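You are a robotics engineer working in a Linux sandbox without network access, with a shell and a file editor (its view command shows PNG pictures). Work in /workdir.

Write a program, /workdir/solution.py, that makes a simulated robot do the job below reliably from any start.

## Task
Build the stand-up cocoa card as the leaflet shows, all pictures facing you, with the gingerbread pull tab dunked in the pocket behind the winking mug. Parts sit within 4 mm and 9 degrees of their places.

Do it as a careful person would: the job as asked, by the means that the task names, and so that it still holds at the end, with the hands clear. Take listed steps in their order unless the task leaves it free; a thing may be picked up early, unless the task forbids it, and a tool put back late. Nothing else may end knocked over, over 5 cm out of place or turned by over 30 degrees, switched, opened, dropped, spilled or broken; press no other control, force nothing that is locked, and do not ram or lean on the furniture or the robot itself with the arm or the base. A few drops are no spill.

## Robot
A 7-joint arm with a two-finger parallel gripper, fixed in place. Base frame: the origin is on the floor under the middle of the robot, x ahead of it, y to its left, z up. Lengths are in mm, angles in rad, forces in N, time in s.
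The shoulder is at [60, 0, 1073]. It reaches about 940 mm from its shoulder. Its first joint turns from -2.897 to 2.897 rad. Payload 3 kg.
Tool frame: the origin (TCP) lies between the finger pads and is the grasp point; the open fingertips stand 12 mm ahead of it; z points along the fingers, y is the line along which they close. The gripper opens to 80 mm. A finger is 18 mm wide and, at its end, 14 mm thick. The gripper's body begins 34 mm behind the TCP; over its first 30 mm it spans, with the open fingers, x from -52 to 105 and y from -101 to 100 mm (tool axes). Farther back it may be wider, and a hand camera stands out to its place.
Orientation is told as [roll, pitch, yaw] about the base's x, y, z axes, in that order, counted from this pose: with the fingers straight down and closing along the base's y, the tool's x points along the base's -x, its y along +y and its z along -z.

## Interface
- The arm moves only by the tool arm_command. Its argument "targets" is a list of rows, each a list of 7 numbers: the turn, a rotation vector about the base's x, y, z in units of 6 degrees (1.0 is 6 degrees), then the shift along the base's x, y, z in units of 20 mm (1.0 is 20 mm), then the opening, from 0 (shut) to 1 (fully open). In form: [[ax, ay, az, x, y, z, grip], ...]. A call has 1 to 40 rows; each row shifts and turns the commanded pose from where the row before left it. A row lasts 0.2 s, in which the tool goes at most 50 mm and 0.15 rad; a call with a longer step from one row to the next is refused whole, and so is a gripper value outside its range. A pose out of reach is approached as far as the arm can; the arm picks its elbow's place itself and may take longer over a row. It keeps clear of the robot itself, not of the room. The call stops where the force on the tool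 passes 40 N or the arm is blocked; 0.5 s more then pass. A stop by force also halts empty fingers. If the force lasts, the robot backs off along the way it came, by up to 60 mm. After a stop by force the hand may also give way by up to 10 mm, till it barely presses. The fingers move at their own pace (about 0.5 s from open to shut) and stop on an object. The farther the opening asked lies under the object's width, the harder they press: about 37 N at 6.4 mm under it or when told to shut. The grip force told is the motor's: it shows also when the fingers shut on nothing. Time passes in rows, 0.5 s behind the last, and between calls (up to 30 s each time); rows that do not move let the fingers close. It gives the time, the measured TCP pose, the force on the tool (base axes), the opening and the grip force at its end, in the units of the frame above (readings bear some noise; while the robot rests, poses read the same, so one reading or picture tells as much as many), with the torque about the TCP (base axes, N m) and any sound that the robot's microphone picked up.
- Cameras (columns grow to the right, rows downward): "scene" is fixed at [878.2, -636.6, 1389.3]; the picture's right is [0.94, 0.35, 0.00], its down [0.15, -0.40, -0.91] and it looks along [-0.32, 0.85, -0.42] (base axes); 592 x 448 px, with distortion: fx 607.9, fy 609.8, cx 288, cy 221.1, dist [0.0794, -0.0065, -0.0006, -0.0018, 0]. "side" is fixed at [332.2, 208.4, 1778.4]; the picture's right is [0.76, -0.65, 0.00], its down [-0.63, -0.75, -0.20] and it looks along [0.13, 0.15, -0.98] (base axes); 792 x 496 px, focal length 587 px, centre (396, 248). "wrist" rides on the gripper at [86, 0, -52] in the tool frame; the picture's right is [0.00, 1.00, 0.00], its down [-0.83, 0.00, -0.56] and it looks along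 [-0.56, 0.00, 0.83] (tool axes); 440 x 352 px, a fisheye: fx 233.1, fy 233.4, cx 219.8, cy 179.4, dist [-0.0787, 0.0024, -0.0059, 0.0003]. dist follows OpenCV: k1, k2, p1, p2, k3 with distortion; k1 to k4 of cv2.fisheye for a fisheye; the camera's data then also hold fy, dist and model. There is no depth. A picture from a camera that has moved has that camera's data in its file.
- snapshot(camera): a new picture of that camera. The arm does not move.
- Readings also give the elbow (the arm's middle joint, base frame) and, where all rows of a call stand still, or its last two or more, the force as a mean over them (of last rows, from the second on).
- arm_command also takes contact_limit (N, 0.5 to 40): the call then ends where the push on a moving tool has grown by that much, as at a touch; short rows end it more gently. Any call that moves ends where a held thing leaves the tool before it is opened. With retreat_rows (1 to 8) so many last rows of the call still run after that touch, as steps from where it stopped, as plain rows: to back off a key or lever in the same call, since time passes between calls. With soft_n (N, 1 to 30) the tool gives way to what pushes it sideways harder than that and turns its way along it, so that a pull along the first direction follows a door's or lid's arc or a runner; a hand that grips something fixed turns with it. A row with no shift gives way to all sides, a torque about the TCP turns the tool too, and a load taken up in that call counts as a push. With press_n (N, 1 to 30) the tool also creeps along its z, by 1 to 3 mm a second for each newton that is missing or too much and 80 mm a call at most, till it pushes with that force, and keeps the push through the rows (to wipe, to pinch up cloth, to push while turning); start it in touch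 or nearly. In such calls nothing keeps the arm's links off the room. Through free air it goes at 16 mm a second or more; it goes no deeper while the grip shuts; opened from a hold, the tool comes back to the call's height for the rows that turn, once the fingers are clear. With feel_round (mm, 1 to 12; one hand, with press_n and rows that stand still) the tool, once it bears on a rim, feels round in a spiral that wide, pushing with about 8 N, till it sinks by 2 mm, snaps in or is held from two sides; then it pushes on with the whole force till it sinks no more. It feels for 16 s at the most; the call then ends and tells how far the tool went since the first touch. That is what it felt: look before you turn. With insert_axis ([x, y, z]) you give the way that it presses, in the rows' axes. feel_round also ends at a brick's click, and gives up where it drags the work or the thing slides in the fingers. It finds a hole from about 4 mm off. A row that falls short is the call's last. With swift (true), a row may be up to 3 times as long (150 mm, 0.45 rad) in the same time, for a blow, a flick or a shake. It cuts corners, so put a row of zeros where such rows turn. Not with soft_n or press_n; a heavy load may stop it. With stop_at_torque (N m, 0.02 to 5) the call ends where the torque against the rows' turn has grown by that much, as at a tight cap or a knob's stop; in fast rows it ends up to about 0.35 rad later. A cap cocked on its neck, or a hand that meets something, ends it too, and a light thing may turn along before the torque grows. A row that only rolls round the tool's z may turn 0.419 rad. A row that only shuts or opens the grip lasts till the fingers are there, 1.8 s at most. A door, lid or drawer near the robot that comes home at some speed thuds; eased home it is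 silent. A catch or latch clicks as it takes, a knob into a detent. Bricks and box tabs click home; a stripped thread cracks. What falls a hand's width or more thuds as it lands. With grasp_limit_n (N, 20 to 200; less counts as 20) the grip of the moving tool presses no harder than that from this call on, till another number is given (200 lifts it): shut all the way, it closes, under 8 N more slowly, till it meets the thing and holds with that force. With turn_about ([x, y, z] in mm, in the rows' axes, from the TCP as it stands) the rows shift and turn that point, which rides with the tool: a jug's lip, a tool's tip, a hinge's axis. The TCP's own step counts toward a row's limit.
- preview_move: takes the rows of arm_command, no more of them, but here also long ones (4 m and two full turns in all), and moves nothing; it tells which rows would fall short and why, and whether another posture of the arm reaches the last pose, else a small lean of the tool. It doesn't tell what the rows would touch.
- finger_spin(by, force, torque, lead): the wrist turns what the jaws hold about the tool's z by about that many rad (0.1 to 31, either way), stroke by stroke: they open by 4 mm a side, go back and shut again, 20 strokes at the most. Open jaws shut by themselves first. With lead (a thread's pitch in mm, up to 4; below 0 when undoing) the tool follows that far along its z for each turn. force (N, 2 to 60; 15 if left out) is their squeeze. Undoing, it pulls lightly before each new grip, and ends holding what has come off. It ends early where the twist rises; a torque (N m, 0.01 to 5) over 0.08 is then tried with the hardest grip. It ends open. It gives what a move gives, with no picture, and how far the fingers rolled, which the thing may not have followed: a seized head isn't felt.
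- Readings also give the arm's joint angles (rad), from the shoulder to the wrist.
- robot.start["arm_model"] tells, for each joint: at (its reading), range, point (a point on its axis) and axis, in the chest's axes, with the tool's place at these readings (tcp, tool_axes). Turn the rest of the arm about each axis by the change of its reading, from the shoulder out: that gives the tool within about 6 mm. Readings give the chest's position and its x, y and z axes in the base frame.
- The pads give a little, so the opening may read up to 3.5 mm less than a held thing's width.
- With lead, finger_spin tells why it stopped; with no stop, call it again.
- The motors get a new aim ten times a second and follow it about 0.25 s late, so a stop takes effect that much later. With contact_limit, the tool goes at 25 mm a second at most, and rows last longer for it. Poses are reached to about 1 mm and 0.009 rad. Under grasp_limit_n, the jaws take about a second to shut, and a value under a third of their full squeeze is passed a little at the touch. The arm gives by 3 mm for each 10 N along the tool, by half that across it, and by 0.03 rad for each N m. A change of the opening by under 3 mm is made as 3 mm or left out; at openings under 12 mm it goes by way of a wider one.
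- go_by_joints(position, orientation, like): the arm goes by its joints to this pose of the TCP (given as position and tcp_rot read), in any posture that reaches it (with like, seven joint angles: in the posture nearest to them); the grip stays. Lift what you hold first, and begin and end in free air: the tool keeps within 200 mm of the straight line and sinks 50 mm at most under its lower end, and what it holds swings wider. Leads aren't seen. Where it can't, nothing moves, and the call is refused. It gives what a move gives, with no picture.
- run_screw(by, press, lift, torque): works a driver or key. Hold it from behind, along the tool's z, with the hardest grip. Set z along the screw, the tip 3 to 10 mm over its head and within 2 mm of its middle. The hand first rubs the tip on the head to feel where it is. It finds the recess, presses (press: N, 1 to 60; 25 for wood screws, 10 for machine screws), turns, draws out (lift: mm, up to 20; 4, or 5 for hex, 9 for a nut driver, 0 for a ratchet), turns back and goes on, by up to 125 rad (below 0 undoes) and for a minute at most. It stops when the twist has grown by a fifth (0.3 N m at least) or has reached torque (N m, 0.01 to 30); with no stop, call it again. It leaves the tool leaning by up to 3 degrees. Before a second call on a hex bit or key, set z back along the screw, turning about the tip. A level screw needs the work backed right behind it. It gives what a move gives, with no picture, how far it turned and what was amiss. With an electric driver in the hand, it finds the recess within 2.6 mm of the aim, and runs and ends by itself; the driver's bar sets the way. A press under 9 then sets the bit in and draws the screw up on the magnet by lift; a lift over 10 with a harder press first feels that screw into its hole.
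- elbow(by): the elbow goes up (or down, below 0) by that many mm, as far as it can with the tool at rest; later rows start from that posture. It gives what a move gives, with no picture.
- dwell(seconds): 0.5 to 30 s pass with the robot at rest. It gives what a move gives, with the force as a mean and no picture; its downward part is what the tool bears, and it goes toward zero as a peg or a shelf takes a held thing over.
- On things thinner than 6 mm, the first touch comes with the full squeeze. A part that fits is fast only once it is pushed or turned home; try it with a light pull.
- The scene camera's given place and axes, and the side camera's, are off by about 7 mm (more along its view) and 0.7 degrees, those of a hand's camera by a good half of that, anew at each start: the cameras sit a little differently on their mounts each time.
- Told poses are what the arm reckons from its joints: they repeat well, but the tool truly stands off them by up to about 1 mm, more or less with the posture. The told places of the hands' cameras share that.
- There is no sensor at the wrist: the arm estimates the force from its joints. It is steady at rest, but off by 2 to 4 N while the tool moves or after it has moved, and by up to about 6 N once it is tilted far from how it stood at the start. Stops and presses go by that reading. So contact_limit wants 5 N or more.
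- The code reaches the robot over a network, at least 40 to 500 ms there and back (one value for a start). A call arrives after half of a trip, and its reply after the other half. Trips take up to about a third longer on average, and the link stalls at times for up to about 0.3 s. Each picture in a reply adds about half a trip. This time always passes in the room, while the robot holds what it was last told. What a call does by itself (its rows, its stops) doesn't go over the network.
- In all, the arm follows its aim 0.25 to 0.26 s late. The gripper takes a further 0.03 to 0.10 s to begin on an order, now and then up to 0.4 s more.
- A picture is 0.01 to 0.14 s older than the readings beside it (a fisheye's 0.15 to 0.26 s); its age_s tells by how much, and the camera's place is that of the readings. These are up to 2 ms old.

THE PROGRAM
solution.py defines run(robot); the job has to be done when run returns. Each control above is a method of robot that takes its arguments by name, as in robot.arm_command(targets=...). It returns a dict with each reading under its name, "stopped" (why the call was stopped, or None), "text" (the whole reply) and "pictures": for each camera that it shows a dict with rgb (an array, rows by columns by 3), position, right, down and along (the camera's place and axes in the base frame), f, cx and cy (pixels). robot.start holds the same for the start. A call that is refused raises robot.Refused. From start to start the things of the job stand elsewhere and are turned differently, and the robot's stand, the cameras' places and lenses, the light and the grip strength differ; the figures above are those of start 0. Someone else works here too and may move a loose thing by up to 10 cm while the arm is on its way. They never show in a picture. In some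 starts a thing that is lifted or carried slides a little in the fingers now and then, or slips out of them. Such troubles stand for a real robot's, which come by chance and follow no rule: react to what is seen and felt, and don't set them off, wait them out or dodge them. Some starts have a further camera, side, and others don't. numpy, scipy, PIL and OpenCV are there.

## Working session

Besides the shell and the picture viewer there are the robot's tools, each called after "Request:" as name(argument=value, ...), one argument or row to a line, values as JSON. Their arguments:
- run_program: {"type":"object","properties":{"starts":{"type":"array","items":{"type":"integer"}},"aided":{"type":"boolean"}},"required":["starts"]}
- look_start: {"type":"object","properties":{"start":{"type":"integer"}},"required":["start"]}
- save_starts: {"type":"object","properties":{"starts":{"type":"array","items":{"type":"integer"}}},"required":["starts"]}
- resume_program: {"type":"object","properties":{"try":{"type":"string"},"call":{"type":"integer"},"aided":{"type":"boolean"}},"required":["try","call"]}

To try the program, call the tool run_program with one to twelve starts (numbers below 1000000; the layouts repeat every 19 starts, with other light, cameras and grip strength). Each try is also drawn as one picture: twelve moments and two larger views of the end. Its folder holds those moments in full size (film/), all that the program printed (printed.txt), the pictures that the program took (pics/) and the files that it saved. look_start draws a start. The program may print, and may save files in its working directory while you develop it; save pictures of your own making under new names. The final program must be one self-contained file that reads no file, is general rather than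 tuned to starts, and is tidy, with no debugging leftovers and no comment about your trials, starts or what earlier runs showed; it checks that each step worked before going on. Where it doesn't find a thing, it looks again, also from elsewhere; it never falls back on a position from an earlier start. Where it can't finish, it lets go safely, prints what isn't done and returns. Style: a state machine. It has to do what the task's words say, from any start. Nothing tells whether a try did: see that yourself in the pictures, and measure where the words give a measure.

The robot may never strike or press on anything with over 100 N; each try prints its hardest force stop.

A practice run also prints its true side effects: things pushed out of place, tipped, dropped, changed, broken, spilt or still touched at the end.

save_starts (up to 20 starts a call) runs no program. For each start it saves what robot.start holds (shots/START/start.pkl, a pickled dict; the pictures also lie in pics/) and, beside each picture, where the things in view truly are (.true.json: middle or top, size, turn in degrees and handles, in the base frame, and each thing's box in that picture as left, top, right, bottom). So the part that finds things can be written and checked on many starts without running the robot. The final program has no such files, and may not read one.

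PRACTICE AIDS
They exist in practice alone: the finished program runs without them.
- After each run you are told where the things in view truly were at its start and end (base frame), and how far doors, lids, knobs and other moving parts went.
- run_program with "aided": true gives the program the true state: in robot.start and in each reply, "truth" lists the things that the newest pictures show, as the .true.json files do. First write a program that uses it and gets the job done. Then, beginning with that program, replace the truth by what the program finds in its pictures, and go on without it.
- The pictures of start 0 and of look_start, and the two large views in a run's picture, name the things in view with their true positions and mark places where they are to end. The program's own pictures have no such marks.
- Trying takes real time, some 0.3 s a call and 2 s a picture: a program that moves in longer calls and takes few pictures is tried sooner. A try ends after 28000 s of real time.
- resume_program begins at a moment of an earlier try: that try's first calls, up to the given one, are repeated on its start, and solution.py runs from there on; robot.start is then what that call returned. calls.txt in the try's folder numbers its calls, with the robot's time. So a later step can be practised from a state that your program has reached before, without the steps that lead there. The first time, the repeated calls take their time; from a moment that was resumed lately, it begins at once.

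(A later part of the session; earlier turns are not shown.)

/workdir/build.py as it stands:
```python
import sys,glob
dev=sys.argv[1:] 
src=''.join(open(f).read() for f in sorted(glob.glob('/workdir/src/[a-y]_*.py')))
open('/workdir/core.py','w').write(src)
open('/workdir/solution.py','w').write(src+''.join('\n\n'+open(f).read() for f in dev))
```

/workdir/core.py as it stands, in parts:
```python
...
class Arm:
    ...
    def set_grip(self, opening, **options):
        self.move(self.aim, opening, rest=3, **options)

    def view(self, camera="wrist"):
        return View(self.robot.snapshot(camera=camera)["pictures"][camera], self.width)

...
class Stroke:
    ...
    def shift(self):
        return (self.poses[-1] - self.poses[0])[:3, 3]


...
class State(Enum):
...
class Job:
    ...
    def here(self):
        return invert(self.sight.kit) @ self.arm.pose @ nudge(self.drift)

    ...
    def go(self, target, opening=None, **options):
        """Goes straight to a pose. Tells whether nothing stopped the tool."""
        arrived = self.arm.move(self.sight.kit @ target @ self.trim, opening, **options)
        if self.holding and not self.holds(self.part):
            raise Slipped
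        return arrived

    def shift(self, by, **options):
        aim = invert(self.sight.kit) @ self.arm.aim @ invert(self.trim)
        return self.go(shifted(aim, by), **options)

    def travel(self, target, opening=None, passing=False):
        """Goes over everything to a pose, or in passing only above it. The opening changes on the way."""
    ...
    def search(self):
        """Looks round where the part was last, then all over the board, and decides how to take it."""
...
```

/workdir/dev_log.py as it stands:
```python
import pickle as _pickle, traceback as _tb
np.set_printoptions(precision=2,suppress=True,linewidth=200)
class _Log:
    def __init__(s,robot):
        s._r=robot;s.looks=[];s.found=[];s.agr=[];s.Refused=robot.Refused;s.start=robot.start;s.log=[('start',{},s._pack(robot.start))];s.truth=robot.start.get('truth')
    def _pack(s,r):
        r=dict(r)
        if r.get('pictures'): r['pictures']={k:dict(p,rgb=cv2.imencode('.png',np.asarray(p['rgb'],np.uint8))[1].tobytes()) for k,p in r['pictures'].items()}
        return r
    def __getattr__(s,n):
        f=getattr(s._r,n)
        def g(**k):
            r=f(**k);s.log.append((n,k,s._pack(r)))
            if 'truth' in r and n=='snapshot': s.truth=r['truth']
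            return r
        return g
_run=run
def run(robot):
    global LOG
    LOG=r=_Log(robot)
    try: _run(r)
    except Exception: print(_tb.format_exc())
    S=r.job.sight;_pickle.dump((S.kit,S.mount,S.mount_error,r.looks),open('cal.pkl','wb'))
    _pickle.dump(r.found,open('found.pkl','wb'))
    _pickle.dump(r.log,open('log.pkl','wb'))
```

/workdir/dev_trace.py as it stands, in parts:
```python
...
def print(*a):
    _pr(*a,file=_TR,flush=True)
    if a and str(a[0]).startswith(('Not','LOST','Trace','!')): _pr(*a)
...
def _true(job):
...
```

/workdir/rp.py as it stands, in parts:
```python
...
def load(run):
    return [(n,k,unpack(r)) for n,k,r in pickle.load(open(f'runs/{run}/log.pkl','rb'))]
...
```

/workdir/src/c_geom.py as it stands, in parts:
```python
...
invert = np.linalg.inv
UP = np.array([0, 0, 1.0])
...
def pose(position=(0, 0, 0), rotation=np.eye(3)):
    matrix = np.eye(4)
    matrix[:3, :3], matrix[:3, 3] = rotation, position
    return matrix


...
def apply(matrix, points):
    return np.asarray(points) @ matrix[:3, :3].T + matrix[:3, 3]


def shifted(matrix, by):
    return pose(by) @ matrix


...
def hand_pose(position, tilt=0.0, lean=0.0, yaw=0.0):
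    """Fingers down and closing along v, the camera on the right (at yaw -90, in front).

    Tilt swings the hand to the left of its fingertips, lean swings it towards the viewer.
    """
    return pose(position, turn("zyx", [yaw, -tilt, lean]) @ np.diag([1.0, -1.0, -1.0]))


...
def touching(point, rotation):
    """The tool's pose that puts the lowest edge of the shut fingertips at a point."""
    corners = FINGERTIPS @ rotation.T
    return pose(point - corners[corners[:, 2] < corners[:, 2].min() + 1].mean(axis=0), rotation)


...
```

```bash
cd /workdir && for s in 2 10; do echo "=== $s"; grep -v '^  #' runs/028_start$s/trace.txt | grep -v -e '^END' -e '     lean' -e '     face' | cut -c1-170; done
```

```text
=== 2
   steady backdrop -5.0
[289.4, 184.8, 184.6, -200.1, -330.2, 339.8, 236.9, -185.1, -335.2, -258.8, 237.1, 289.3, -260.5, 249.8] [-3.18 -3.64 -3.79 -3.82 -0.77 -8.29]
TOOK gingerbread man [-0.4  0.  36.5] tilt 0 4.0 0.0 w 1.4 24.7
! #52 gingerbread man CARRY -> SEARCH [ 168. -180.   77.]
FOUND #61 2.84 [ 223. -200.   -1.] up [-0.01 -0.9  -0.44] face [ 0.07  0.44 -0.9 ] [-1.9 -1.3 -0.6] yaw 0 tilt 116
! #61 gingerbread man SEARCH -> SEARCH [ 145. -178.  100.]
FOUND #70 2.96 [ 223. -199.   -1.] up [-0.   -0.9  -0.43] face [ 0.04  0.43 -0.9 ] [ 0.6 -0.8 -0.5] yaw 0 tilt 116
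STROKE press at [ 223. -190.   16.] by [  0. -23.  -4.] twist 0 yaw -90 lean 22 edge -238.9
FOUND #88 1.97 [ 219. -216.  -10.] up [-0.1  -0.99  0.02] face [ 0.05 -0.02 -1.  ] [ 0.8 -0.6 -0.4] yaw -5 tilt 90
STROKE press at [ 220. -210.    2.] by [  0. -16.   0.] twist 0 yaw -90 lean 0 edge -238.9
FOUND #103 2.39 [ 220. -230.  -10.] up [-0.1  -0.99  0.01] face [ 0.05 -0.02 -1.  ] [ 1.  -0.8 -0.6] yaw -5 tilt 90
STROKE press at [ 221. -223.    2.] by [ 0. -3.  0.] twist 0 yaw -90 lean 0 edge -239.0
FOUND #118 2.53 [ 221. -232.  -10.] up [-0.1 -1.   0. ] face [ 0.06 -0.01 -1.  ] [-1.5 -1.4 -0.4] yaw -6 tilt 90
! #118 gingerbread man SEARCH -> SCOOP [ 200. -215.  100.]
SCOOPED [ 0.   0.  30.8] [-0.11  0.   -0.99] w 1.6
     push left 0.1 STOP at [0.3 0.2]
TOOK tree biscuit [-0.5  0.  31.1] tilt 12 0.0 1.0 w 1.9 25.1
! #157 tree biscuit CARRY -> SEARCH [  -5. -114.  112.]
FOUND #166 2.92 [  49. -111.    2.] up [0.   1.   0.05] face [-0.03 -0.05  1.  ] [-1.6 -2.4 -1.4] yaw 0 tilt 90
! #166 tree biscuit SEARCH -> SEARCH [ -26. -113.  105.]
FOUND #175 3.10 [  49. -111.    2.] up [0.   1.   0.05] face [-0.01 -0.05  1.  ] [ 1.  -1.7 -1.1] yaw 0 tilt 90
STROKE press at [  52. -108.   13.] by [-49. -47.   0.] twist 0 yaw -90 lean 0 edge None
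FOUND #190 3.01 [   3. -154.    2.] up [0.01 1.   0.03] face [-0.   -0.03  1.  ] [-1.3 -2.1 -1.3] yaw -1 tilt 90
! stopped #196 stopped in row 5: the force on the tool changed by as much as was asked; the commanded pos
STROKE press at [   3. -154.   14.] by [-3. -4.  0.] twist -180 yaw -0 lean 0 edge -238.6
FOUND #206 3.00 [   4. -153.    2.] up [0.1  0.99 0.04] face [ 0.01 -0.04  1.  ] [-1.4 -2.7 -1.2] yaw -6 tilt 90
STROKE press at [   4. -153.   14.] by [-4. -5.  0.] twist -174 yaw -6 lean 0 edge -238.6
FOUND #224 3.06 [   2. -155.    2.] up [0.94 0.35 0.02] face [-0.   -0.05  1.  ] [ 1.1 -0.6 -1.2] yaw -70 tilt 90
STROKE press at [   2. -155.   14.] by [-2. -3.  0.] twist -110 yaw -70 lean 0 edge -238.6
FOUND #241 3.03 [  -0. -158.    2.] up [ 0.43 -0.9  -0.03] face [-0.01 -0.03  1.  ] [ 1.   0.4 -1.4] yaw -155 tilt 90
STROKE press at [  -0. -158.   14.] by [0. 0. 0.] twist -25 yaw -155 lean 0 edge -238.7
FOUND #259 3.00 [   2. -158.    2.] up [ 0.15 -0.99 -0.03] face [-0.01 -0.03  1.  ] [ 1.   0.4 -1.4] yaw -171 tilt 90
STROKE press at [   4. -149.   13.] by [ -0. -67.  -1.] twist 0 yaw -90 lean 0 edge -238.7
FOUND #276 2.11 [   0. -210.   -3.] up [ 0.15 -0.94 -0.31] face [ 0.   -0.31  0.95] [ 1.6  0.9 -0.5] yaw -171 tilt 108
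STROKE press at [   0. -210.   10.] by [ 0. -9.  0.] twist -9 yaw 9 lean 0 edge -238.8
FOUND #293 2.17 [  -1. -219.   -9.] up [ 0.06 -1.    0.02] face [-0.02  0.02  1.  ] [-1.2  0.1 -1.3] yaw -176 tilt 90
STROKE press at [  -1. -210.    2.] by [ -0. -14.   0.] twist 0 yaw -90 lean 0 edge -238.9
FOUND #308 2.18 [  -1. -229.   -9.] up [ 0.05 -1.    0.  ] face [-0.02  0.    1.  ] [ 1.4  1.5 -1.1] yaw -177 tilt 90
STROKE press at [  -1. -220.    2.] by [ 2. -4.  0.] twist 0 yaw -90 lean 0 edge -238.9
FOUND #323 2.13 [   2. -232.   -9.] up [ 0.06 -1.    0.01] face [-0.03  0.01  1.  ] [-1.4  0.2 -1.2] yaw -176 tilt 90
! #323 tree biscuit SEARCH -> SCOOP [ -20. -214.  105.]
SCOOPED [-0.8  0.  34.2] [-0.05 -0.   -1.  ] w 1.6
     push left 11.6 STOP at [ 0.2 -0.8]
     feel left 2.3  it sank and bears again, or is held from two sides; 
TOOK gingerbread girl [ 0.3  0.  31.2] tilt 0 0.0 0.0 w 1.9 25.4
! #365 gingerbread girl CARRY -> SEARCH [ 69. -63.  81.]
FOUND #374 3.16 [ 69. -86.   2.] up [0.01 1.   0.02] face [ 0.01 -0.02  1.  ] [-0.4 -1.6 -1.1] yaw 0 tilt 90
STROKE press at [ 69. -81.  13.] by [-69. -72.   0.] twist 0 yaw -90 lean 0 edge None
FOUND #389 2.98 [  11. -148.    2.] up [0.01 1.   0.03] face [-0.01 -0.03  1.  ] [ 1.1  0.1 -1.1] yaw 0 tilt 90
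! stopped #395 stopped in row 9: the force on the tool passed its limit at 40 N (the readings are from af
STROKE press at [  11. -148.   14.] by [-11. -10.   0.] twist -179 yaw -1 lean 0 edge -238.5
FOUND #405 3.05 [   9. -150.    2.] up [0.89 0.46 0.02] face [ 0.03 -0.11  0.99] [-1.3 -1.8 -1. ] yaw -61 tilt 90
STROKE press at [   9. -150.   14.] by [-9. -8.  0.] twist -117 yaw -63 lean 0 edge -238.6
FOUND #422 3.05 [   7. -156.    2.] up [ 0.65 -0.76 -0.01] face [-0.05 -0.06  1.  ] [ 1.1 -0.1 -1.3] yaw -139 tilt 90
STROKE press at [   7. -156.   14.] by [-7. -2.  0.] twist -41 yaw -139 lean 0 edge -238.6
FOUND #439 3.05 [   3. -159.    2.] up [ 0.16 -0.99 -0.01] face [-0.02 -0.01  1.  ] [ 1.2  0.2 -1.3] yaw -170 tilt 90
STROKE press at [   3. -159.   14.] by [-3.  1.  0.] twist -9 yaw 9 lean 0 edge -238.6
FOUND #456 3.03 [   3. -160.    2.] up [ 0.03 -1.   -0.01] face [-0.01 -0.01  1.  ] [-1.1 -1.3 -1.4] yaw -177 tilt 90
STROKE press at [   2. -146.   13.] by [ -0. -65.   0.] twist 0 yaw -90 lean 0 edge -238.6
FOUND #471 2.12 [   3. -212.   -3.] up [ 0.04 -0.96 -0.29] face [-0.04 -0.29  0.96] [ 1.   0.3 -1.3] yaw -177 tilt 107
STROKE press at [   2. -193.   13.] by [ -0. -11.   0.] twist 0 yaw -90 lean 0 edge -239.0
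FOUND #486 2.08 [   4. -217.   -9.] up [ 0.06 -1.    0.01] face [-0.02  0.01  1.  ] [-1.  -1.  -1.1] yaw -175 tilt 90
STROKE press at [   3. -204.    2.] by [ -0. -15.   0.] twist 0 yaw -90 lean 0 edge -238.9
FOUND #501 2.02 [   5. -231.   -9.] up [ 0.04 -1.    0.02] face [-0.06  0.02  1.  ] [ 1.1  0.3 -1. ] yaw -176 tilt 90
! #501 gingerbread girl SEARCH -> SCOOP [  25. -214.  102.]
SCOOPED [ 0.   0.  32.1] [-0.03  0.   -1.  ] w 1.6
     push left 12.6 STOP at [-0.2 -0. ]
     feel left 4.4  it sank and bears again, or is held from two sides; 
TOOK snowflake cup [ 0.1  0.  37.7] tilt 0 0.0 0.0 w 1.9 24.9
! #541 snowflake cup CARRY -> SEARCH [-134. -150.   79.]
FOUND #550 -0.11 [-17. -13.  95.] up [ 0.81 -0.36 -0.46] face [-0.23 -0.92  0.33] [-156.1 -138.7  -57.7] yaw 0 tilt 0
FOUND #559 -0.28 [-67. -37.  30.] up [-0.99 -0.09  0.08] face [ 0.01 -0.77 -0.64] [-103.  -114.     7.7] yaw 0 tilt 0
FOUND #568 0.55 [-172. -152.   39.] up [ 0.01 -0.02  1.  ] face [ 0.   -1.   -0.02] [-0.9 -0.  -1. ] yaw 0 tilt 0
! #568 snowflake cup SEARCH -> SEARCH [-281. -149.  125.]
FOUND #576 0.58 [-172. -152.   39.] up [ 0.02 -0.02  1.  ] face [ 0.   -1.   -0.02] [ 1.2  1.  -1.1] yaw 0 tilt 0
! #576 snowflake cup SEARCH -> TAKE [-153. -150.  125.]
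TOOK snowflake cup [-0.5  0.  37.8] tilt 0 1.1660203118388088 0.0 w 1.9 24.8
     push left 0.8 STOP at [0.  0.2]
=== 10
   steady backdrop -5.0
[289.1, 184.7, 184.4, -200.3, -330.1, 339.9, 236.7, -184.9, -335.0, -258.8, 237.0, 289.6, -260.8, 249.8] [-3.25  0.54  2.11 -0.89  6.43 -2.96]
TOOK gingerbread man [-0.1  0.  35.6] tilt 0 4.0 0.0 w 1.5 39.0
! #54 gingerbread man CARRY -> SEARCH [ -72. -114.   76.]
FOUND #63 3.16 [ -42. -142.    2.] up [ 0.01 -1.   -0.01] face [ 0.05  0.01 -1.  ] [-1.7  0.8 -0.5] yaw 0 tilt 90
! stopped #68 stopped in row 13: the force on the tool passed its limit at 40 N (the readings are from a
STROKE press at [ -41. -136.   13.] by [ 42. -16.   0.] twist 0 yaw -90 lean 0 edge None
FOUND #78 3.11 [ -17. -151.    2.] up [ 0.03 -1.   -0.03] face [-0.05  0.03 -1.  ] [ 1.2  1.  -0.4] yaw 1 tilt 90
! stopped #83 stopped in row 23: the force on the tool passed its limit at 40 N (the readings are from a
STROKE press at [ -16. -145.   13.] by [ 61. -68.  -1.] twist 0 yaw -90 lean 0 edge -238.4
FOUND #93 2.74 [  13. -183.    2.] up [ 0.03 -1.    0.  ] face [-0.05 -0.   -1.  ] [-1.7 -0.7 -0.5] yaw 2 tilt 90
STROKE press at [  13. -177.   13.] by [ 28. -37.  -1.] twist 0 yaw -90 lean 0 edge -239.1
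FOUND #110 1.65 [  34. -211.   -3.] up [ 0.05 -0.95 -0.31] face [ 0.08  0.32 -0.94] [-1.5 -0.4 -0.5] yaw 3 tilt 107
STROKE press at [  30. -194.   13.] by [ 6. -9.  0.] twist 0 yaw -90 lean 0 edge -238.8
FOUND #125 1.37 [  34. -215.  -10.] up [ 0.02 -1.    0.04] face [ 0.06 -0.04 -1.  ] [ 2.   0.6 -0.3] yaw 2 tilt 90
! stopped #129 stopped in row 1: the force on the tool passed its limit at 40 N (the readings are from af
STROKE press at [  35. -209.    2.] by [ 18. -18.   0.] twist 0 yaw -90 lean 0 edge -239.1
FOUND #139 1.05 [  34. -214.  -10.] up [ 0.02 -1.    0.03] face [ 0.08 -0.02 -1.  ] [-1.3 -0.4 -0.2] yaw 2 tilt 90
! stopped #144 stopped in row 10: the force on the tool changed by as much as was asked; the commanded po
STROKE press at [  34. -208.    2.] by [ 14. -18.   0.] twist 0 yaw -90 lean 0 edge -238.8
FOUND #154 1.71 [  46. -231.  -10.] up [ 0.05 -1.    0.03] face [ 0.06 -0.02 -1.  ] [ 1.2  0.9 -0.2] yaw 3 tilt 90
! #154 gingerbread man SEARCH -> SCOOP [  68. -214.   99.]
SCOOPED [ 0.   0.  29.7] [ 0.03 -0.   -1.  ] w 1.5
     push left 10.5 STOP at [-0.7 -0.1]
     feel left 2.2  it sank and bears again, or is held from two sides; 
TOOK tree biscuit [-0.3  0.  31.5] tilt 12 0.0 1.0 w 1.5 39.2
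! #190 tree biscuit CARRY -> SEARCH [ 135. -177.  112.]
FOUND #199 2.53 [ 184. -203.   -1.] up [-0.03 -0.94 -0.34] face [ 0.08  0.33 -0.94] [-1.   0.3 -0.6] yaw 0 tilt 111
! #199 tree biscuit SEARCH -> SEARCH [ 115. -175.  105.]
FOUND #208 2.08 [ 184. -203.   -1.] up [-0.01 -0.94 -0.34] face [ 0.05  0.34 -0.94] [ 2.1  1.1 -0.5] yaw 0 tilt 111
! stopped #213 stopped in row 2: the force on the tool passed its limit at 47 N (the readings are from af
STROKE press at [ 181. -188.   15.] by [  0. -19.  -2.] twist 0 yaw -90 lean 12 edge -238.7
FOUND #223 2.06 [ 184. -208.   -3.] up [ 0.04 -0.95 -0.3 ] face [ 0.06  0.3  -0.95] [ 1.8  0.3 -0.3] yaw 4 tilt 108
STROKE press at [ 180. -187.   15.] by [  0. -15.  -1.] twist 0 yaw -90 lean 12 edge -239.1
FOUND #239 1.65 [ 185. -218.  -10.] up [ 0.05 -1.   -0.  ] face [ 0.05  0.01 -1.  ] [-2.1  1.   0.1] yaw 4 tilt 90
STROKE press at [ 181. -209.    2.] by [  0. -15.   0.] twist 0 yaw -90 lean 0 edge -238.9
FOUND #254 1.73 [ 184. -233.  -10.] up [ 0.05 -1.   -0.02] face [ 0.07  0.02 -1.  ] [ 1.7  1.9 -0.1] yaw 4 tilt 90
! #254 tree biscuit SEARCH -> SCOOP [ 206. -213.  106.]
SCOOPED [-0.8  0.  28.4] [ 0.03 -0.   -1.  ] w 1.5
     push left 5.2 STOP at [-0.2 -0.2]
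     feel left 5.0  it sank and bears again, or is held from two sides; 
TOOK gingerbread girl [ 0.2  0.  31.1] tilt 0 0.0 0.0 w 1.5 38.8
! #299 gingerbread girl CARRY -> SEARCH [ 68. -63.  81.]
FOUND #308 0.86 [  67. -115.   22.] up [ 0.   -0.02  1.  ] face [-0.02 -1.   -0.02] [-0.9  1.2 -0.6] yaw 0 tilt 0
! #308 gingerbread girl SEARCH -> SEARCH [ 47. -63. 131.]
FOUND #317 1.01 [  68. -113.   21.] up [ 0.01 -0.    1.  ] face [-0.12 -0.99  0.  ] [2.4 1.4 0.3] yaw 0 tilt 0
! #317 gingerbread girl SEARCH -> TAKE [  88. -113.  110.]
     push left 13.1  at [ -0.2 -74.7]
TOOK gingerbread girl [ 0.   0.  31.4] tilt 0 -0.009779292927519122 0.0 w 1.5 39.0
     push left -0.1 STOP at [-0.2  0.1]
TOOK snowflake cup [-0.6  0.  37.9] tilt 0 0.0 0.0 w 1.5 38.8
! #354 snowflake cup CARRY -> SEARCH [-135. -150.   78.]
FOUND #363 -0.21 [-23.  -7.  88.] up [ 0.8  -0.17  0.58] face [ 0.33  0.93 -0.18] [-191.4 -142.   -57.6] yaw -1 tilt 52
FOUND #372 -0.11 [-221. -260.   52.] up [0.26 0.77 0.58] face [-0.29  0.64 -0.71] [ 10.2 111.1 -21.6] yaw -1 tilt 52
FOUND #381 0.33 [-213. -151.   31.] up [-0.8  -0.01  0.59] face [-0.01 -1.   -0.02] [-0.4  1.  -0.4] yaw -1 tilt 52
STROKE push at [-216. -137.   57.] by [ -0. -19.   0.] twist 0 yaw -90 lean 0 edge -239.0
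FOUND #396 0.34 [-213. -159.   29.] up [-0.82 -0.3   0.49] face [-0.01 -0.84 -0.53] [-1.6  0.2 -0.3] yaw -31 tilt 58
! stopped #401 stopped in row 17: the force on the tool changed by as much as was asked; the commanded po
STROKE push at [-216. -185.   52.] by [ 1. 42.  0.] twist 0 yaw -90 lean 0 edge -239.0
FOUND #411 1.20 [-214. -143.   30.] up [-0.8   0.23  0.56] face [ 0.   -0.92  0.39] [-0.6  0.9 -0.9] yaw 27 tilt 56
STROKE push at [-217. -120.   55.] by [  0. -36.   0.] twist 0 yaw -90 lean 0 edge -239.0
FOUND #426 0.35 [-213. -159.   29.] up [-0.82 -0.28  0.5 ] face [-0.01 -0.86 -0.51] [1.1 1.4 0.1] yaw -31 tilt 58
STROKE push at [-215. -151.   52.] by [ -0. -24.   0.] twist 0 yaw -90 lean 0 edge -239.0
FOUND #441 1.62 [-213. -170.   10.] up [-0.78 -0.57 -0.24] face [ 0.    0.38 -0.92] [1.4 2.3 1.2] yaw -52 tilt 104
STROKE press at [-224. -161.   26.] by [95.  5.  0.] twist 0 yaw -90 lean 0 edge -238.4
FOUND #456 3.25 [-130. -168.    1.] up [-0.78 -0.63 -0.01] face [-0.01  0.02 -1.  ] [-2.2  0.4  0.2] yaw -52 tilt 90
STROKE press at [-146. -178.   13.] by [130.  10.   0.] twist 0 yaw -90 lean 0 edge -238.6
FOUND #471 3.26 [  -7. -156.    1.] up [-0.79 -0.62 -0.01] face [-0.01  0.03 -1.  ] [-1.8  0.3 -0.1] yaw -53 tilt 90
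STROKE press at [  -7. -156.   14.] by [ 7. -2.  0.] twist 52 yaw -52 lean 0 edge -238.5
FOUND #488 3.27 [   1. -161.    1.] up [-0.18 -0.98 -0.03] face [-0.01  0.03 -1.  ] [-1.6 -0.2  0. ] yaw -12 tilt 90
STROKE press at [   1. -161.   13.] by [-1.  3.  0.] twist 11 yaw -11 lean 0 edge -238.5
FOUND #506 3.26 [   1. -160.    1.] up [-0.07 -1.   -0.03] face [-0.    0.03 -1.  ] [-1.1  0.3  0. ] yaw -5 tilt 90
STROKE press at [   1. -142.   13.] by [ 47. -65.   0.] twist 0 yaw -90 lean 0 edge -238.5
FOUND #521 1.72 [  45. -220.  -10.] up [-0.04 -1.   -0.  ] face [ 0.  0. -1.] [-1.8  0.2  0.6] yaw -4 tilt 90
STROKE press at [  40. -211.    2.] by [ 2. -9.  0.] twist 0 yaw -90 lean 0 edge -238.9
FOUND #536 1.80 [  46. -223.  -10.] up [-0.05 -1.    0.  ] face [ 0. -0. -1.] [-2.1 -0.2  0.6] yaw -4 tilt 90
STROKE press at [  45. -206.    2.] by [ 2. -6.  0.] twist 0 yaw -90 lean 0 edge -238.8
FOUND #551 1.91 [  47. -227.  -10.] up [-0.02 -1.   -0.01] face [ 0.02  0.01 -1.  ] [-1.8  0.3  0.1] yaw -4 tilt 90
! #551 snowflake cup SEARCH -> SCOOP [  26. -214.  111.]
SCOOPED [-3.8  0.  39.6] [-0.03  0.   -1.  ] w 1.5
     push left 4.1 STOP at [-0.2 -0.2]
     feel left 4.1  it sank and bears again, or is held from two sides; 
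```

```bash
cd /workdir && cat lg.py; python3 lg.py runs/028_start10 62 70; python3 lg.py runs/028_start10 80 85;  python3 lg.py runs/028_start10 126 131; python3 lg.py runs/028_start10 210 215
```

```text
import sys
from rp import *
L=load(sys.argv[1]);a=int(sys.argv[2]);b=int(sys.argv[3]) if len(sys.argv)>3 else len(L)
kit,mount,me,looks=pickle.load(open(f'runs/{sys.argv[1]}/cal.pkl','rb'))
for i in range(a,min(b,len(L))):
    n,k,r=L[i]
    _,kit,drift,me,name,hold=[l for l in looks if l[0]<=i][-1]
    if n=='snapshot': print(i,'snap',name);continue
    T=np.array(k.get('targets',[[0]*7]))
    tool=invert(kit)@pose(r['position'],Rotation.from_euler('xyz',r['tcp_rot']).as_matrix()@np.diag([-1,1,-1.]))@nudge(drift)
    s=''
    if hold is not False:
        p=[p for p in leaflet_parts() if p.name==name][0];P=tool@invert(hold)
        s='tab %s rot %s'%(np.round(apply(P,(0,0,p.lowest))-p.place,1),np.round(Rotation.from_matrix(P[:3,:3]).as_rotvec(degrees=True),1))
    print(i,'r%d'%len(T),'g%.0f'%(T[-1,6]*80),'d',np.round(T[:,3:6].sum(0)*20@kit[:3,:3],1),s or np.round(tool[:3,3],1),'F',np.round(np.array(r['contact_force'])@kit[:3,:3],1),'w',r['width'],(r['stopped'] or '')[8:17])Traceback (most recent call last):
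  File "/workdir/lg.py", line 3, in <module>
    L=load(sys.argv[1]);a=int(sys.argv[2]);b=int(sys.argv[3]) if len(sys.argv)>3 else len(L)
  File "/workdir/rp.py", line 10, in load
    return [(n,k,unpack(r)) for n,k,r in pickle.load(open(f'runs/{run}/log.pkl','rb'))]
                                                     ~~~~^^^^^^^^^^^^^^^^^^^^^^^^^^^^
FileNotFoundError: [Errno 2] No such file or directory: 'runs/runs/028_start10/log.pkl'
Traceback (most recent call last):
  File "/workdir/lg.py", line 3, in <module>
    L=load(sys.argv[1]);a=int(sys.argv[2]);b=int(sys.argv[3]) if len(sys.argv)>3 else len(L)
  File "/workdir/rp.py", line 10, in load
    return [(n,k,unpack(r)) for n,k,r in pickle.load(open(f'runs/{run}/log.pkl','rb'))]
                                                     ~~~~^^^^^^^^^^^^^^^^^^^^^^^^^^^^
FileNotFoundError: [Errno 2] No such file or directory: 'runs/runs/028_start10/log.pkl'
Traceback (most recent call last):
  File "/workdir/lg.py", line 3, in <module>
    L=load(sys.argv[1]);a=int(sys.argv[2]);b=int(sys.argv[3]) if len(sys.argv)>3 else len(L)
  File "/workdir/rp.py", line 10, in load
    return [(n,k,unpack(r)) for n,k,r in pickle.load(open(f'runs/{run}/log.pkl','rb'))]
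                                                     ~~~~^^^^^^^^^^^^^^^^^^^^^^^^^^^^
FileNotFoundError: [Errno 2] No such file or directory: 'runs/runs/028_start10/log.pkl'
Traceback (most recent call last):
  File "/workdir/lg.py", line 3, in <module>
    L=load(sys.argv[1]);a=int(sys.argv[2]);b=int(sys.argv[3]) if len(sys.argv)>3 else len(L)
  File "/workdir/rp.py", line 10, in load
    return [(n,k,unpack(r)) for n,k,r in pickle.load(open(f'runs/{run}/log.pkl','rb'))]
                                                     ~~~~^^^^^^^^^^^^^^^^^^^^^^^^^^^^
FileNotFoundError: [Errno 2] No such file or directory: 'runs/runs/028_start10/log.pkl'
```

```bash
cd /workdir && R=028_start10; python3 lg.py $R 64 71; echo; python3 lg.py $R 79 86; echo; python3 lg.py $R 94 103; echo;  python3 lg.py $R 126 132; echo; python3 lg.py $R 140 146; echo; python3 lg.py $R 209 216; echo; python3 lg.py 028_start2 191 199; echo;  python3 lg.py 028_start2 390 398;  python3 lg.py 028_start2 211 218
```

```text
64 r15 g0 d [ 51.7 -23.1   0. ] [ -41.7 -136.   100.4] F [0. 1. 2.] w 0.0 
65 r3 g0 d [  0.    0.  -66.7] [ -41.4 -135.8   33. ] F [0.9 0.6 1.1] w 0.0 
66 r14 g0 d [  0.   0. -28.] [ -42.  -136.2   14.7] F [ 0.4 -0.1  1.3] w 0.0 in row 12
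67 r1 g0 d [ 0.7  0.  -1.5] [ -41.2 -135.9   14.8] F [-0.6 -0.8  4.5] w 0.0 
68 r18 g0 d [ 41.7 -15.7   0. ] [ -15.4 -145.8   15.1] F [0.7 1.  0.9] w 0.0 in row 13
69 r4 g0 d [ 0. -0. 20.] [ -15.2 -145.9   35.1] F [ 1.1 -0.5  0.1] w 0.0 
70 r3 g0 d [ 0.  -0.  64.9] [ -15.1 -146.3   99.4] F [0.9 0.2 0.8] w 0.0 

79 r15 g0 d [-37.   11.6   0. ] [ -17.3 -144.5  100.2] F [1.6 0.5 0.3] w 0.0 
80 r3 g0 d [  0.    0.  -66.7] [ -17.1 -144.1   33.4] F [1.2 1.1 1.1] w 0.0 
81 r14 g0 d [  0.   0. -28.] [ -17.3 -144.6   15.2] F [0.6 0.7 1.3] w 0.0 in row 11
82 r1 g0 d [ 0.9  0.  -1.5] [ -16.4 -144.3   15.2] F [-0.2 -0.6  3.9] w 0.0 
83 r31 g0 d [ 50.4 -56.3   0. ] [  18.  -182.5   15.4] F [ 0.6 -0.1  0.4] w 0.0 in row 23
84 r4 g0 d [-0. -0. 20.] [  18.  -182.3   35.1] F [ 0.8 -0.2  0.1] w 0.0 
85 r3 g0 d [-0. -0. 65.] [  17.9 -182.5  100.3] F [ 0.7 -0.4  0.8] w 0.0 

94 r15 g0 d [-10.   37.1   0. ] [  14.1 -176.4  100. ] F [ 1.3 -0.3  0.4] w 0.0 
95 r3 g0 d [  0.    0.  -66.7] [  13.2 -176.2   33.3] F [ 1.7 -0.6  1.7] w 0.0 
96 r14 g0 d [  0.   0. -28.] [  14.2 -176.1   15. ] F [0.4 0.5 1.3] w 0.0 in row 12
97 r1 g0 d [-1.3 -0.5 -1.5] [  12.6 -176.5   15. ] F [1.7 0.7 2.8] w 0.0 
98 r13 g0 d [ 18.7 -24.4   0. ] [  30.1 -200.1   14.9] F [-0.2 -1.1  8. ] w 0.0 
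99 r2 g0 d [ 2.3 -3.1 -0.9] [  32.  -202.8   14.6] F [-2.   1.6  6.3] w 0.0 
100 r5 g0 d [ 7.  -9.2  0. ] [  40.3 -213.    12.1] F [-0.1  0.7  1.6] w 0.0 
101 r4 g0 d [ 0. -0. 20.] [  40.2 -213.4   32.2] F [ 1.1  0.6 -1. ] w 0.0 
102 r3 g0 d [ 0.   0.  67.5] [  39.7 -213.4  100.2] F [0.1 1.1 1.3] w 0.0 

126 r15 g0 d [-25.6   4.3   0. ] [  34.3 -209.8  100.5] F [0.3 0.6 0.7] w 0.0 
127 r4 g0 d [  0.    0.  -77.7] [  33.6 -209.9   22.5] F [0.8 0.8 1.9] w 0.0 
128 r14 g0 d [  0.   0. -28.] [  33.9 -209.8    4.2] F [ 0.4 -1.   7. ] w 0.0 in row 12
129 r1 g0 d [ 0.8  1.  -1.5] [  35.  -208.8    4.1] F [1.  0.3 2.7] w 0.0 in row 1:
130 r4 g0 d [ 0.  0. 20.] [  35.3 -208.8   23.8] F [1.  1.  0.4] w 0.0 
131 r4 g0 d [ 0.   0.  76.2] [  35.  -208.9  100.2] F [1.8 1.  1.4] w 0.0 

140 r15 g0 d [2.6 5.5 0. ] [  34.5 -208.5   99.8] F [-0.2  0.4  1.1] w 0.0 
141 r4 g0 d [  0.    0.  -77.7] [  34.3 -208.9   22.6] F [0.6 1.2 2.4] w 0.0 
142 r14 g0 d [  0.   0. -28.] [  34.7 -209.3    4.1] F [ 0.5 -0.4  1.9] w 0.0 in row 11
143 r1 g0 d [-0.8  1.3 -1.5] [  34.6 -207.9    4. ] F [ 2.3 -3.   7. ] w 0.0 
144 r10 g0 d [ 14.3 -18.2   0. ] [  47.  -224.6    4. ] F [0.6 0.6 3.8] w 0.0 in row 10
145 r4 g0 d [ 0.  0. 20.] [  47.3 -224.8   22.3] F [0.5 0.1 1.1] w 0.0 

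209 r15 g0 d [-23.5  13.3   0. ] [ 181.  -187.3  118. ] F [ 1.7 -0.1  1. ] w 0.0 
210 r4 g0 d [  0.    0.  -83.1] [ 181.  -186.8   35. ] F [ 0.  -0.1  1.2] w 0.0 
211 r14 g0 d [  0.   0. -28.] [ 181.  -186.6   16.4] F [0.9 0.1 2.6] w 0.0 in row 12
212 r1 g0 d [-0.3 -1.4 -1.5] [ 181.  -187.1   16.3] F [0.1 0.8 7. ] w 0.0 
213 r2 g0 d [-0.  -3.9 -1.2] [ 180.9 -191.4   15.6] F [1.1 0.2 1.4] w 0.0 in row 2:
214 r4 g0 d [-0. -0. 20.] [ 181.2 -191.    35.3] F [ 0.3 -0.6  0.8] w 0.0 
215 r3 g0 d [ 0.   0.  69.6] [ 180.6 -190.7  105.4] F [ 1.1 -0.4  0.4] w 0.0 

191 r15 g80 d [11.2  2.2  0. ] [ -10.2 -154.4  105.8] F [ 0.1 -0.3 -0.3] w 79.9 
192 r15 g22 d [12.6  1.6  0. ] [   2.4 -154.2  105.6] F [ 0.2 -0.1 -1.2] w 22.4 
193 r4 g22 d [  0.    0.  -70.6] [   2.5 -154.3   34.4] F [ 0.5 -0.5 -1.1] w 22.4 
194 r14 g22 d [  0.   0. -28.] [   1.9 -153.4   15.3] F [1.4 1.6 1.3] w 22.4 in row 12
195 r1 g22 d [ 0.9 -0.2 -1.5] [   2.9 -153.7   15.1] F [-3.1  0.9  5.5] w 22.4 
196 r21 g22 d [-0.9 -1.5  0. ] [   4.3 -154.1   15.3] F [-0.1 -0.9 -0.8] w 22.4 in row 5:
197 r4 g22 d [ 0.  0. 20.] [   3.9 -154.3   35.5] F [ 0.7 -0.  -0.1] w 22.4 
198 r4 g22 d [ 0.   0.  70.1] [   4.4 -154.3  105.3] F [ 0.3  1.3 -0.8] w 22.4 

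390 r2 g20 d [-9.5  8.4  0. ] [  11.3 -150.3  102.5] F [ 0.8 -0.7 -1.8] w 19.7 
391 r3 g20 d [  0.    0.  -67.8] [  11.  -150.2   34.4] F [ 1.3  0.1 -0.6] w 19.7 
392 r14 g20 d [  0.   0. -28.] [  11.2 -149.4   15.4] F [0.7 0.3 0.1] w 19.4 in row 12
393 r1 g20 d [-0.6  1.2 -1.5] [  10.3 -148.8   15.4] F [ 1.2 -3.2  6.5] w 19.7 
394 r21 g20 d [-3.5 -3.3  0. ] [   8.  -151.4   15.2] F [1.6 0.6 2.9] w 19.4 
395 r21 g20 d [-3.5 -3.3  0. ] [   6.8 -152.5   15.3] F [ 0.  -1.3  0.5] w 19.7 in row 9:
396 r4 g20 d [-0. -0. 20.] [   7.  -152.8   34.9] F [ 0.6  0.1 -0.4] w 19.7 
397 r3 g20 d [-0.  -0.  67.3] [   6.8 -152.9  102.7] F [ 0.4 -0.6 -0.2] w 19.7 
211 r1 g22 d [ 0.4 -0.9 -1.5] [   3.5 -153.7   15.3] F [-0.4 -0.1  3. ] w 22.4 
212 r21 g22 d [-1.2 -1.5  0. ] [   2.8 -155.2   15.1] F [1.7 0.3 2.5] w 22.4 
213 r21 g22 d [-1.2 -1.5  0. ] [   0.7 -157.    15.2] F [ 0.4 -1.8  2.4] w 22.4 
214 r21 g22 d [-1.2 -1.5  0. ] [  -0.5 -158.7   15.1] F [1.3 0.7 3.3] w 22.4 
215 r4 g22 d [ 0. -0. 20.] [  -0.8 -159.    33.7] F [ 1.3 -1.  -1.1] w 22.4 
216 r4 g22 d [ 0.  -0.  71.7] [  -0.7 -159.2  105.5] F [ 1.2 -1.1 -1.2] w 22.4 
217 r2 g80 d [-20.   0.   0.] [ -20.5 -158.7  105.4] F [ 1.  -0.6 -0.9] w 79.9 
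```

```bash
cd /workdir && python3 - <<'E'
from rp import *
L=load('028_start10')
for i in (67,68,82,83,128,129,143,144,212,213):
    print(i,L[i][1].keys(),len(L[i][1].get('targets',[])),L[i][2]['text'][:520].replace('\n',' | '));print()
E
```

```text
67 dict_keys(['targets', 'contact_limit']) 1 t: 116.3 | position: [398.7, 341.4, 755.6] | tcp_rot: [0.0, 0.001, 0.784] | contact_force: [-1.0, -0.1, 4.5] | wrist_torque: [-0.01, -0.04, 0.15] | width: 0.0 | finger_force: 29.9 | joint angles: [0.318, 0.532, 0.372, 2.379, -0.628, 0.319, 0.463] | elbow: [265.8, 99.1, 1305.9] | joints allow a turn about the tool's z of: [2.793, -4.538] | chest position: [-0.2, -0.2, 1073.2] | chest axes: [[1.0, 0.0, 0.0001], [0.0, 1.0, 0.0], [-0.0001, 0.0, 1.0]]

68 dict_keys(['targets', 'contact_limit']) 18 t: 119.6 | position: [409.9, 316.2, 755.9] | tcp_rot: [0.0, 0.0, 0.78] | contact_force: [1.2, 0.2, 0.9] | wrist_torque: [-0.01, 0.01, 0.06] | width: 0.0 | finger_force: 0.1 | joint angles: [0.267, 0.517, 0.363, 2.409, -0.63, 0.3, 0.414] | elbow: [266.9, 87.0, 1309.9] | joints allow a turn about the tool's z of: [2.967, -4.363] | chest position: [-0.1, -0.2, 1073.2] | chest axes: [[1.0, 0.0, 0.0], [0.0, 1.0, 0.0], [0.0, 0.0, 1.0]] | stops so far: 1, the hardest at 40 N | stopped in row 13: the force on the tool passed its limit at 40 N (the 

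82 dict_keys(['targets', 'contact_limit']) 1 t: 147.4 | position: [407.3, 319.6, 755.6] | tcp_rot: [-0.002, 0.0, 0.785] | contact_force: [-0.6, -0.3, 3.9] | wrist_torque: [0.01, 0.04, 0.11] | width: 0.0 | finger_force: 0.0 | joint angles: [0.33, 0.506, 0.318, 2.414, -0.571, 0.286, 0.377] | elbow: [262.0, 95.9, 1311.2] | joints allow a turn about the tool's z of: [2.967, -4.363] | chest position: [-0.2, -0.3, 1073.2] | chest axes: [[1.0, 0.0, 0.0001], [0.0, 1.0, 0.0001], [-0.0001, -0.0001, 1.0]] | stops so far: 2, the hardest at 40 N

83 dict_keys(['targets', 'contact_limit']) 31 t: 152.6 | position: [404.5, 268.2, 755.8] | tcp_rot: [-0.002, 0.0, 0.785] | contact_force: [0.4, -0.5, 0.4] | wrist_torque: [0.02, 0.05, 0.15] | width: 0.0 | finger_force: 0.0 | joint angles: [0.262, 0.452, 0.284, 2.524, -0.6, 0.22, 0.323] | elbow: [255.9, 76.2, 1322.8] | joints allow a turn about the tool's z of: [2.967, -4.363] | chest position: [-0.1, -0.2, 1073.2] | chest axes: [[1.0, 0.0, 0.0], [0.0, 1.0, 0.0], [0.0, 0.0, 1.0]] | stops so far: 3, the hardest at 40 N | stopped in row 23: the force on the tool passed its limit at 40 N (

128 dict_keys(['targets', 'contact_limit']) 14 t: 243.2 | position: [396.6, 238.0, 744.7] | tcp_rot: [0.0, -0.002, 0.787] | contact_force: [-0.4, -1.0, 7.0] | wrist_torque: [-0.12, 0.09, 0.16] | width: 0.0 | finger_force: 29.5 | joint angles: [0.134, 0.476, 0.312, 2.557, -0.84, 0.188, 0.457] | elbow: [268.9, 53.9, 1318.2] | joints allow a turn about the tool's z of: [3.142, -4.363] | chest position: [0.0, -0.2, 1073.2] | chest axes: [[1.0, 0.0, -0.0001], [0.0, 1.0, 0.0], [0.0001, 0.0, 1.0]] | stops so far: 3, the hardest at 40 N | stopped in row 12: the force on the tool changed by as m

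129 dict_keys(['targets', 'contact_limit']) 1 t: 244.6 | position: [398.1, 237.9, 744.6] | tcp_rot: [0.0, -0.002, 0.787] | contact_force: [0.9, -0.5, 2.7] | wrist_torque: [0.14, 0.06, 0.23] | width: 0.0 | finger_force: 0.1 | joint angles: [0.133, 0.476, 0.314, 2.553, -0.838, 0.192, 0.454] | elbow: [270.0, 54.0, 1318.0] | joints allow a turn about the tool's z of: [3.142, -4.363] | chest position: [-0.1, -0.2, 1073.2] | chest axes: [[1.0, 0.0, 0.0], [0.0, 1.0, 0.0], [0.0, 0.0, 1.0]] | stops so far: 4, the hardest at 40 N | stopped in row 1: the force on the tool passed its limit at 40 N

143 dict_keys(['targets', 'contact_limit']) 1 t: 272.6 | position: [401.4, 237.0, 744.6] | tcp_rot: [-0.005, -0.007, 0.786] | contact_force: [-0.5, -3.8, 7.0] | wrist_torque: [0.1, 0.04, 0.17] | width: 0.0 | finger_force: 30.3 | joint angles: [0.066, 0.492, 0.363, 2.538, -0.929, 0.213, 0.52] | elbow: [274.9, 44.1, 1315.0] | joints allow a turn about the tool's z of: [3.142, -4.363] | chest position: [-0.2, -0.3, 1073.2] | chest axes: [[1.0, -0.0001, 0.0001], [0.0001, 1.0, 0.0001], [-0.0001, -0.0001, 1.0]] | stops so far: 4, the hardest at 40 N

144 dict_keys(['targets', 'contact_limit']) 10 t: 275.8 | position: [398.4, 216.5, 744.6] | tcp_rot: [-0.003, -0.007, 0.786] | contact_force: [0.9, 0.0, 3.8] | wrist_torque: [0.11, 0.11, 0.06] | width: 0.0 | finger_force: 30.3 | joint angles: [0.044, 0.473, 0.335, 2.576, -0.953, 0.185, 0.503] | elbow: [272.1, 36.2, 1318.9] | joints allow a turn about the tool's z of: [3.142, -4.363] | chest position: [-0.1, -0.2, 1073.2] | chest axes: [[1.0, 0.0, 0.0], [0.0, 1.0, 0.0], [0.0, 0.0, 1.0]] | stops so far: 4, the hardest at 40 N | stopped in row 10: the force on the tool changed by as much a

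212 dict_keys(['targets', 'contact_limit']) 1 t: 405.4 | position: [516.8, 149.7, 756.9] | tcp_rot: [-0.002, -0.209, 0.782] | contact_force: [0.7, 0.5, 7.0] | wrist_torque: [0.03, 0.01, 0.13] | width: 0.0 | finger_force: 30.5 | joint angles: [0.382, 0.499, 0.058, 2.421, 0.993, 0.051, -1.34] | elbow: [265.1, 88.0, 1310.9] | joints allow a turn about the tool's z of: [3.665, -4.014] | chest position: [-0.2, -0.2, 1073.2] | chest axes: [[1.0, 0.0, 0.0001], [0.0, 1.0, 0.0], [-0.0001, 0.0, 1.0]] | stops so far: 4, the hardest at 40 N

213 dict_keys(['targets', 'contact_limit']) 2 t: 406.6 | position: [513.7, 146.7, 756.2] | tcp_rot: [-0.002, -0.206, 0.782] | contact_force: [0.9, -0.6, 1.4] | wrist_torque: [0.13, 0.24, 0.09] | width: 0.0 | finger_force: 30.5 | joint angles: [0.372, 0.496, 0.066, 2.428, 1.0, 0.045, -1.351] | elbow: [266.1, 85.9, 1311.9] | joints allow a turn about the tool's z of: [3.665, -4.014] | chest position: [-0.2, -0.2, 1073.2] | chest axes: [[1.0, 0.0, 0.0], [0.0, 1.0, 0.0], [0.0, 0.0, 1.0]] | stops so far: 5, the hardest at 47 N | stopped in row 2: the force on the tool passed its limit at 47
```

```bash
cd /workdir && cp -r src bak/src_028 && cat > dev_drag.py <<'E'
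def _exp():
    def slide(self):
        part=self.part;arm=self.arm
        def truth():
            arm.view('wrist')
            m=[t for t in _true(self) if part.name in t[0]]
            return m[0][5] if m else None
        def hard():
            import re
            m=re.search(r'stops so far: (\d+), the hardest at (\d+)',arm.reading['text']);return m.groups() if m else None
        V=[('pre1.5',1.5,2.5,0,None),('pre0.6',0.6,2.5,0,None),('press4',0,2.5,0,4),('press2',0,2.5,0,2),('slow',1.5,1.0,0,None),('lean15',1.5,2.5,15,None),('pre3',3,2.5,0,None),('fast',1.5,5,0,None)]
        LOG.rng.shuffle(V)
        c=apply(part.pose,part.middle)
        for name,pre,pace,lean,pn in V:
            stops=[];slips=[];F=[]
            for rep in range(3):
                self.travel(hand_pose((c[0],c[1],90),yaw=-90),0);c=truth()
                rot=hand_pose((0,0,0),0,lean,-90)[:3,:3]
                st=touching(np.array([c[0],c[1],2.5]),rot)
                self.travel(shifted(st,10*UP),0)
                self.go(shifted(st,-8*UP),pace=2,contact_limit=5)
                z=self.here[2,3];st=shifted(st,(z-st[2,3])*UP)
                home=np.array([-c[0],-125-c[1],0])
                for tgt in [np.zeros(3),(40,-15,0),(-40,-15,0),(-40,25,0),(40,25,0),(0,0,0)]:
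                    tgt=np.array(tgt)+home*(np.any(tgt) or bool(F and len(F)%6==5))
                    kw=dict(press_n=pn,insert_axis=[0,0,-1]) if pn else dict(contact_limit=15)
                    T=shifted(st,tgt-pre*UP)
                    if pn: T[2,3]=(invert(self.sight.kit)@arm.aim)[2,3]
                    if not self.go(T,pace=pace,**kw): stops.append(arm.reading['stopped'][38:52].replace(' ','_'))
                    if pn: arm.aim=pose(np.r_[arm.aim[:2,3],arm.pose[2,3]],arm.aim[:3,:3])
                    F.append(arm.reading['contact_force'][2])
                    if len(F)%6==1: p0=self.here[:2,3]
                p1=self.here[:2,3]
                self.shift(20*UP,pace=5)
                self.travel(hand_pose((*p1,90),yaw=-90),0);c1=truth()
                slips.append(np.round((c1-c)[:2]-(p1-p0),0));c=c1
            print('!',name,len(stops),[s[-6:] for s in stops],hard(),'F %.1f..%.1f'%(min(F),max(F)),*slips)
        return State.LEAVE
    Job.slide=slide;Job.scoop=slide
    def carry(self):
        h=self.here
        self.travel(pose((h[0,3],-178,h[2,3]),h[:3,:3]),passing=True)
        self.travel(hand_pose((0,-140,self.part.height+30),lean=20))
        self.arm.set_grip(30);raise Slipped
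    Job.carry=carry
    choose=Job.choose
    def ch(self):
        import random
        LOG.rng=random.Random(int(sum(LOG.start['position'])*10))
        k=LOG.rng.choice([0,1,2,3])
        self.part=self.parts[k];self.goal=np.array(self.part.place,float);return State.TAKE
    Job.choose=ch
    Job.leave=lambda self:State.DONE
_exp()
E
python3 build.py dev_trace.py dev_log.py dev_drag.py
```

```text
(no output)
```

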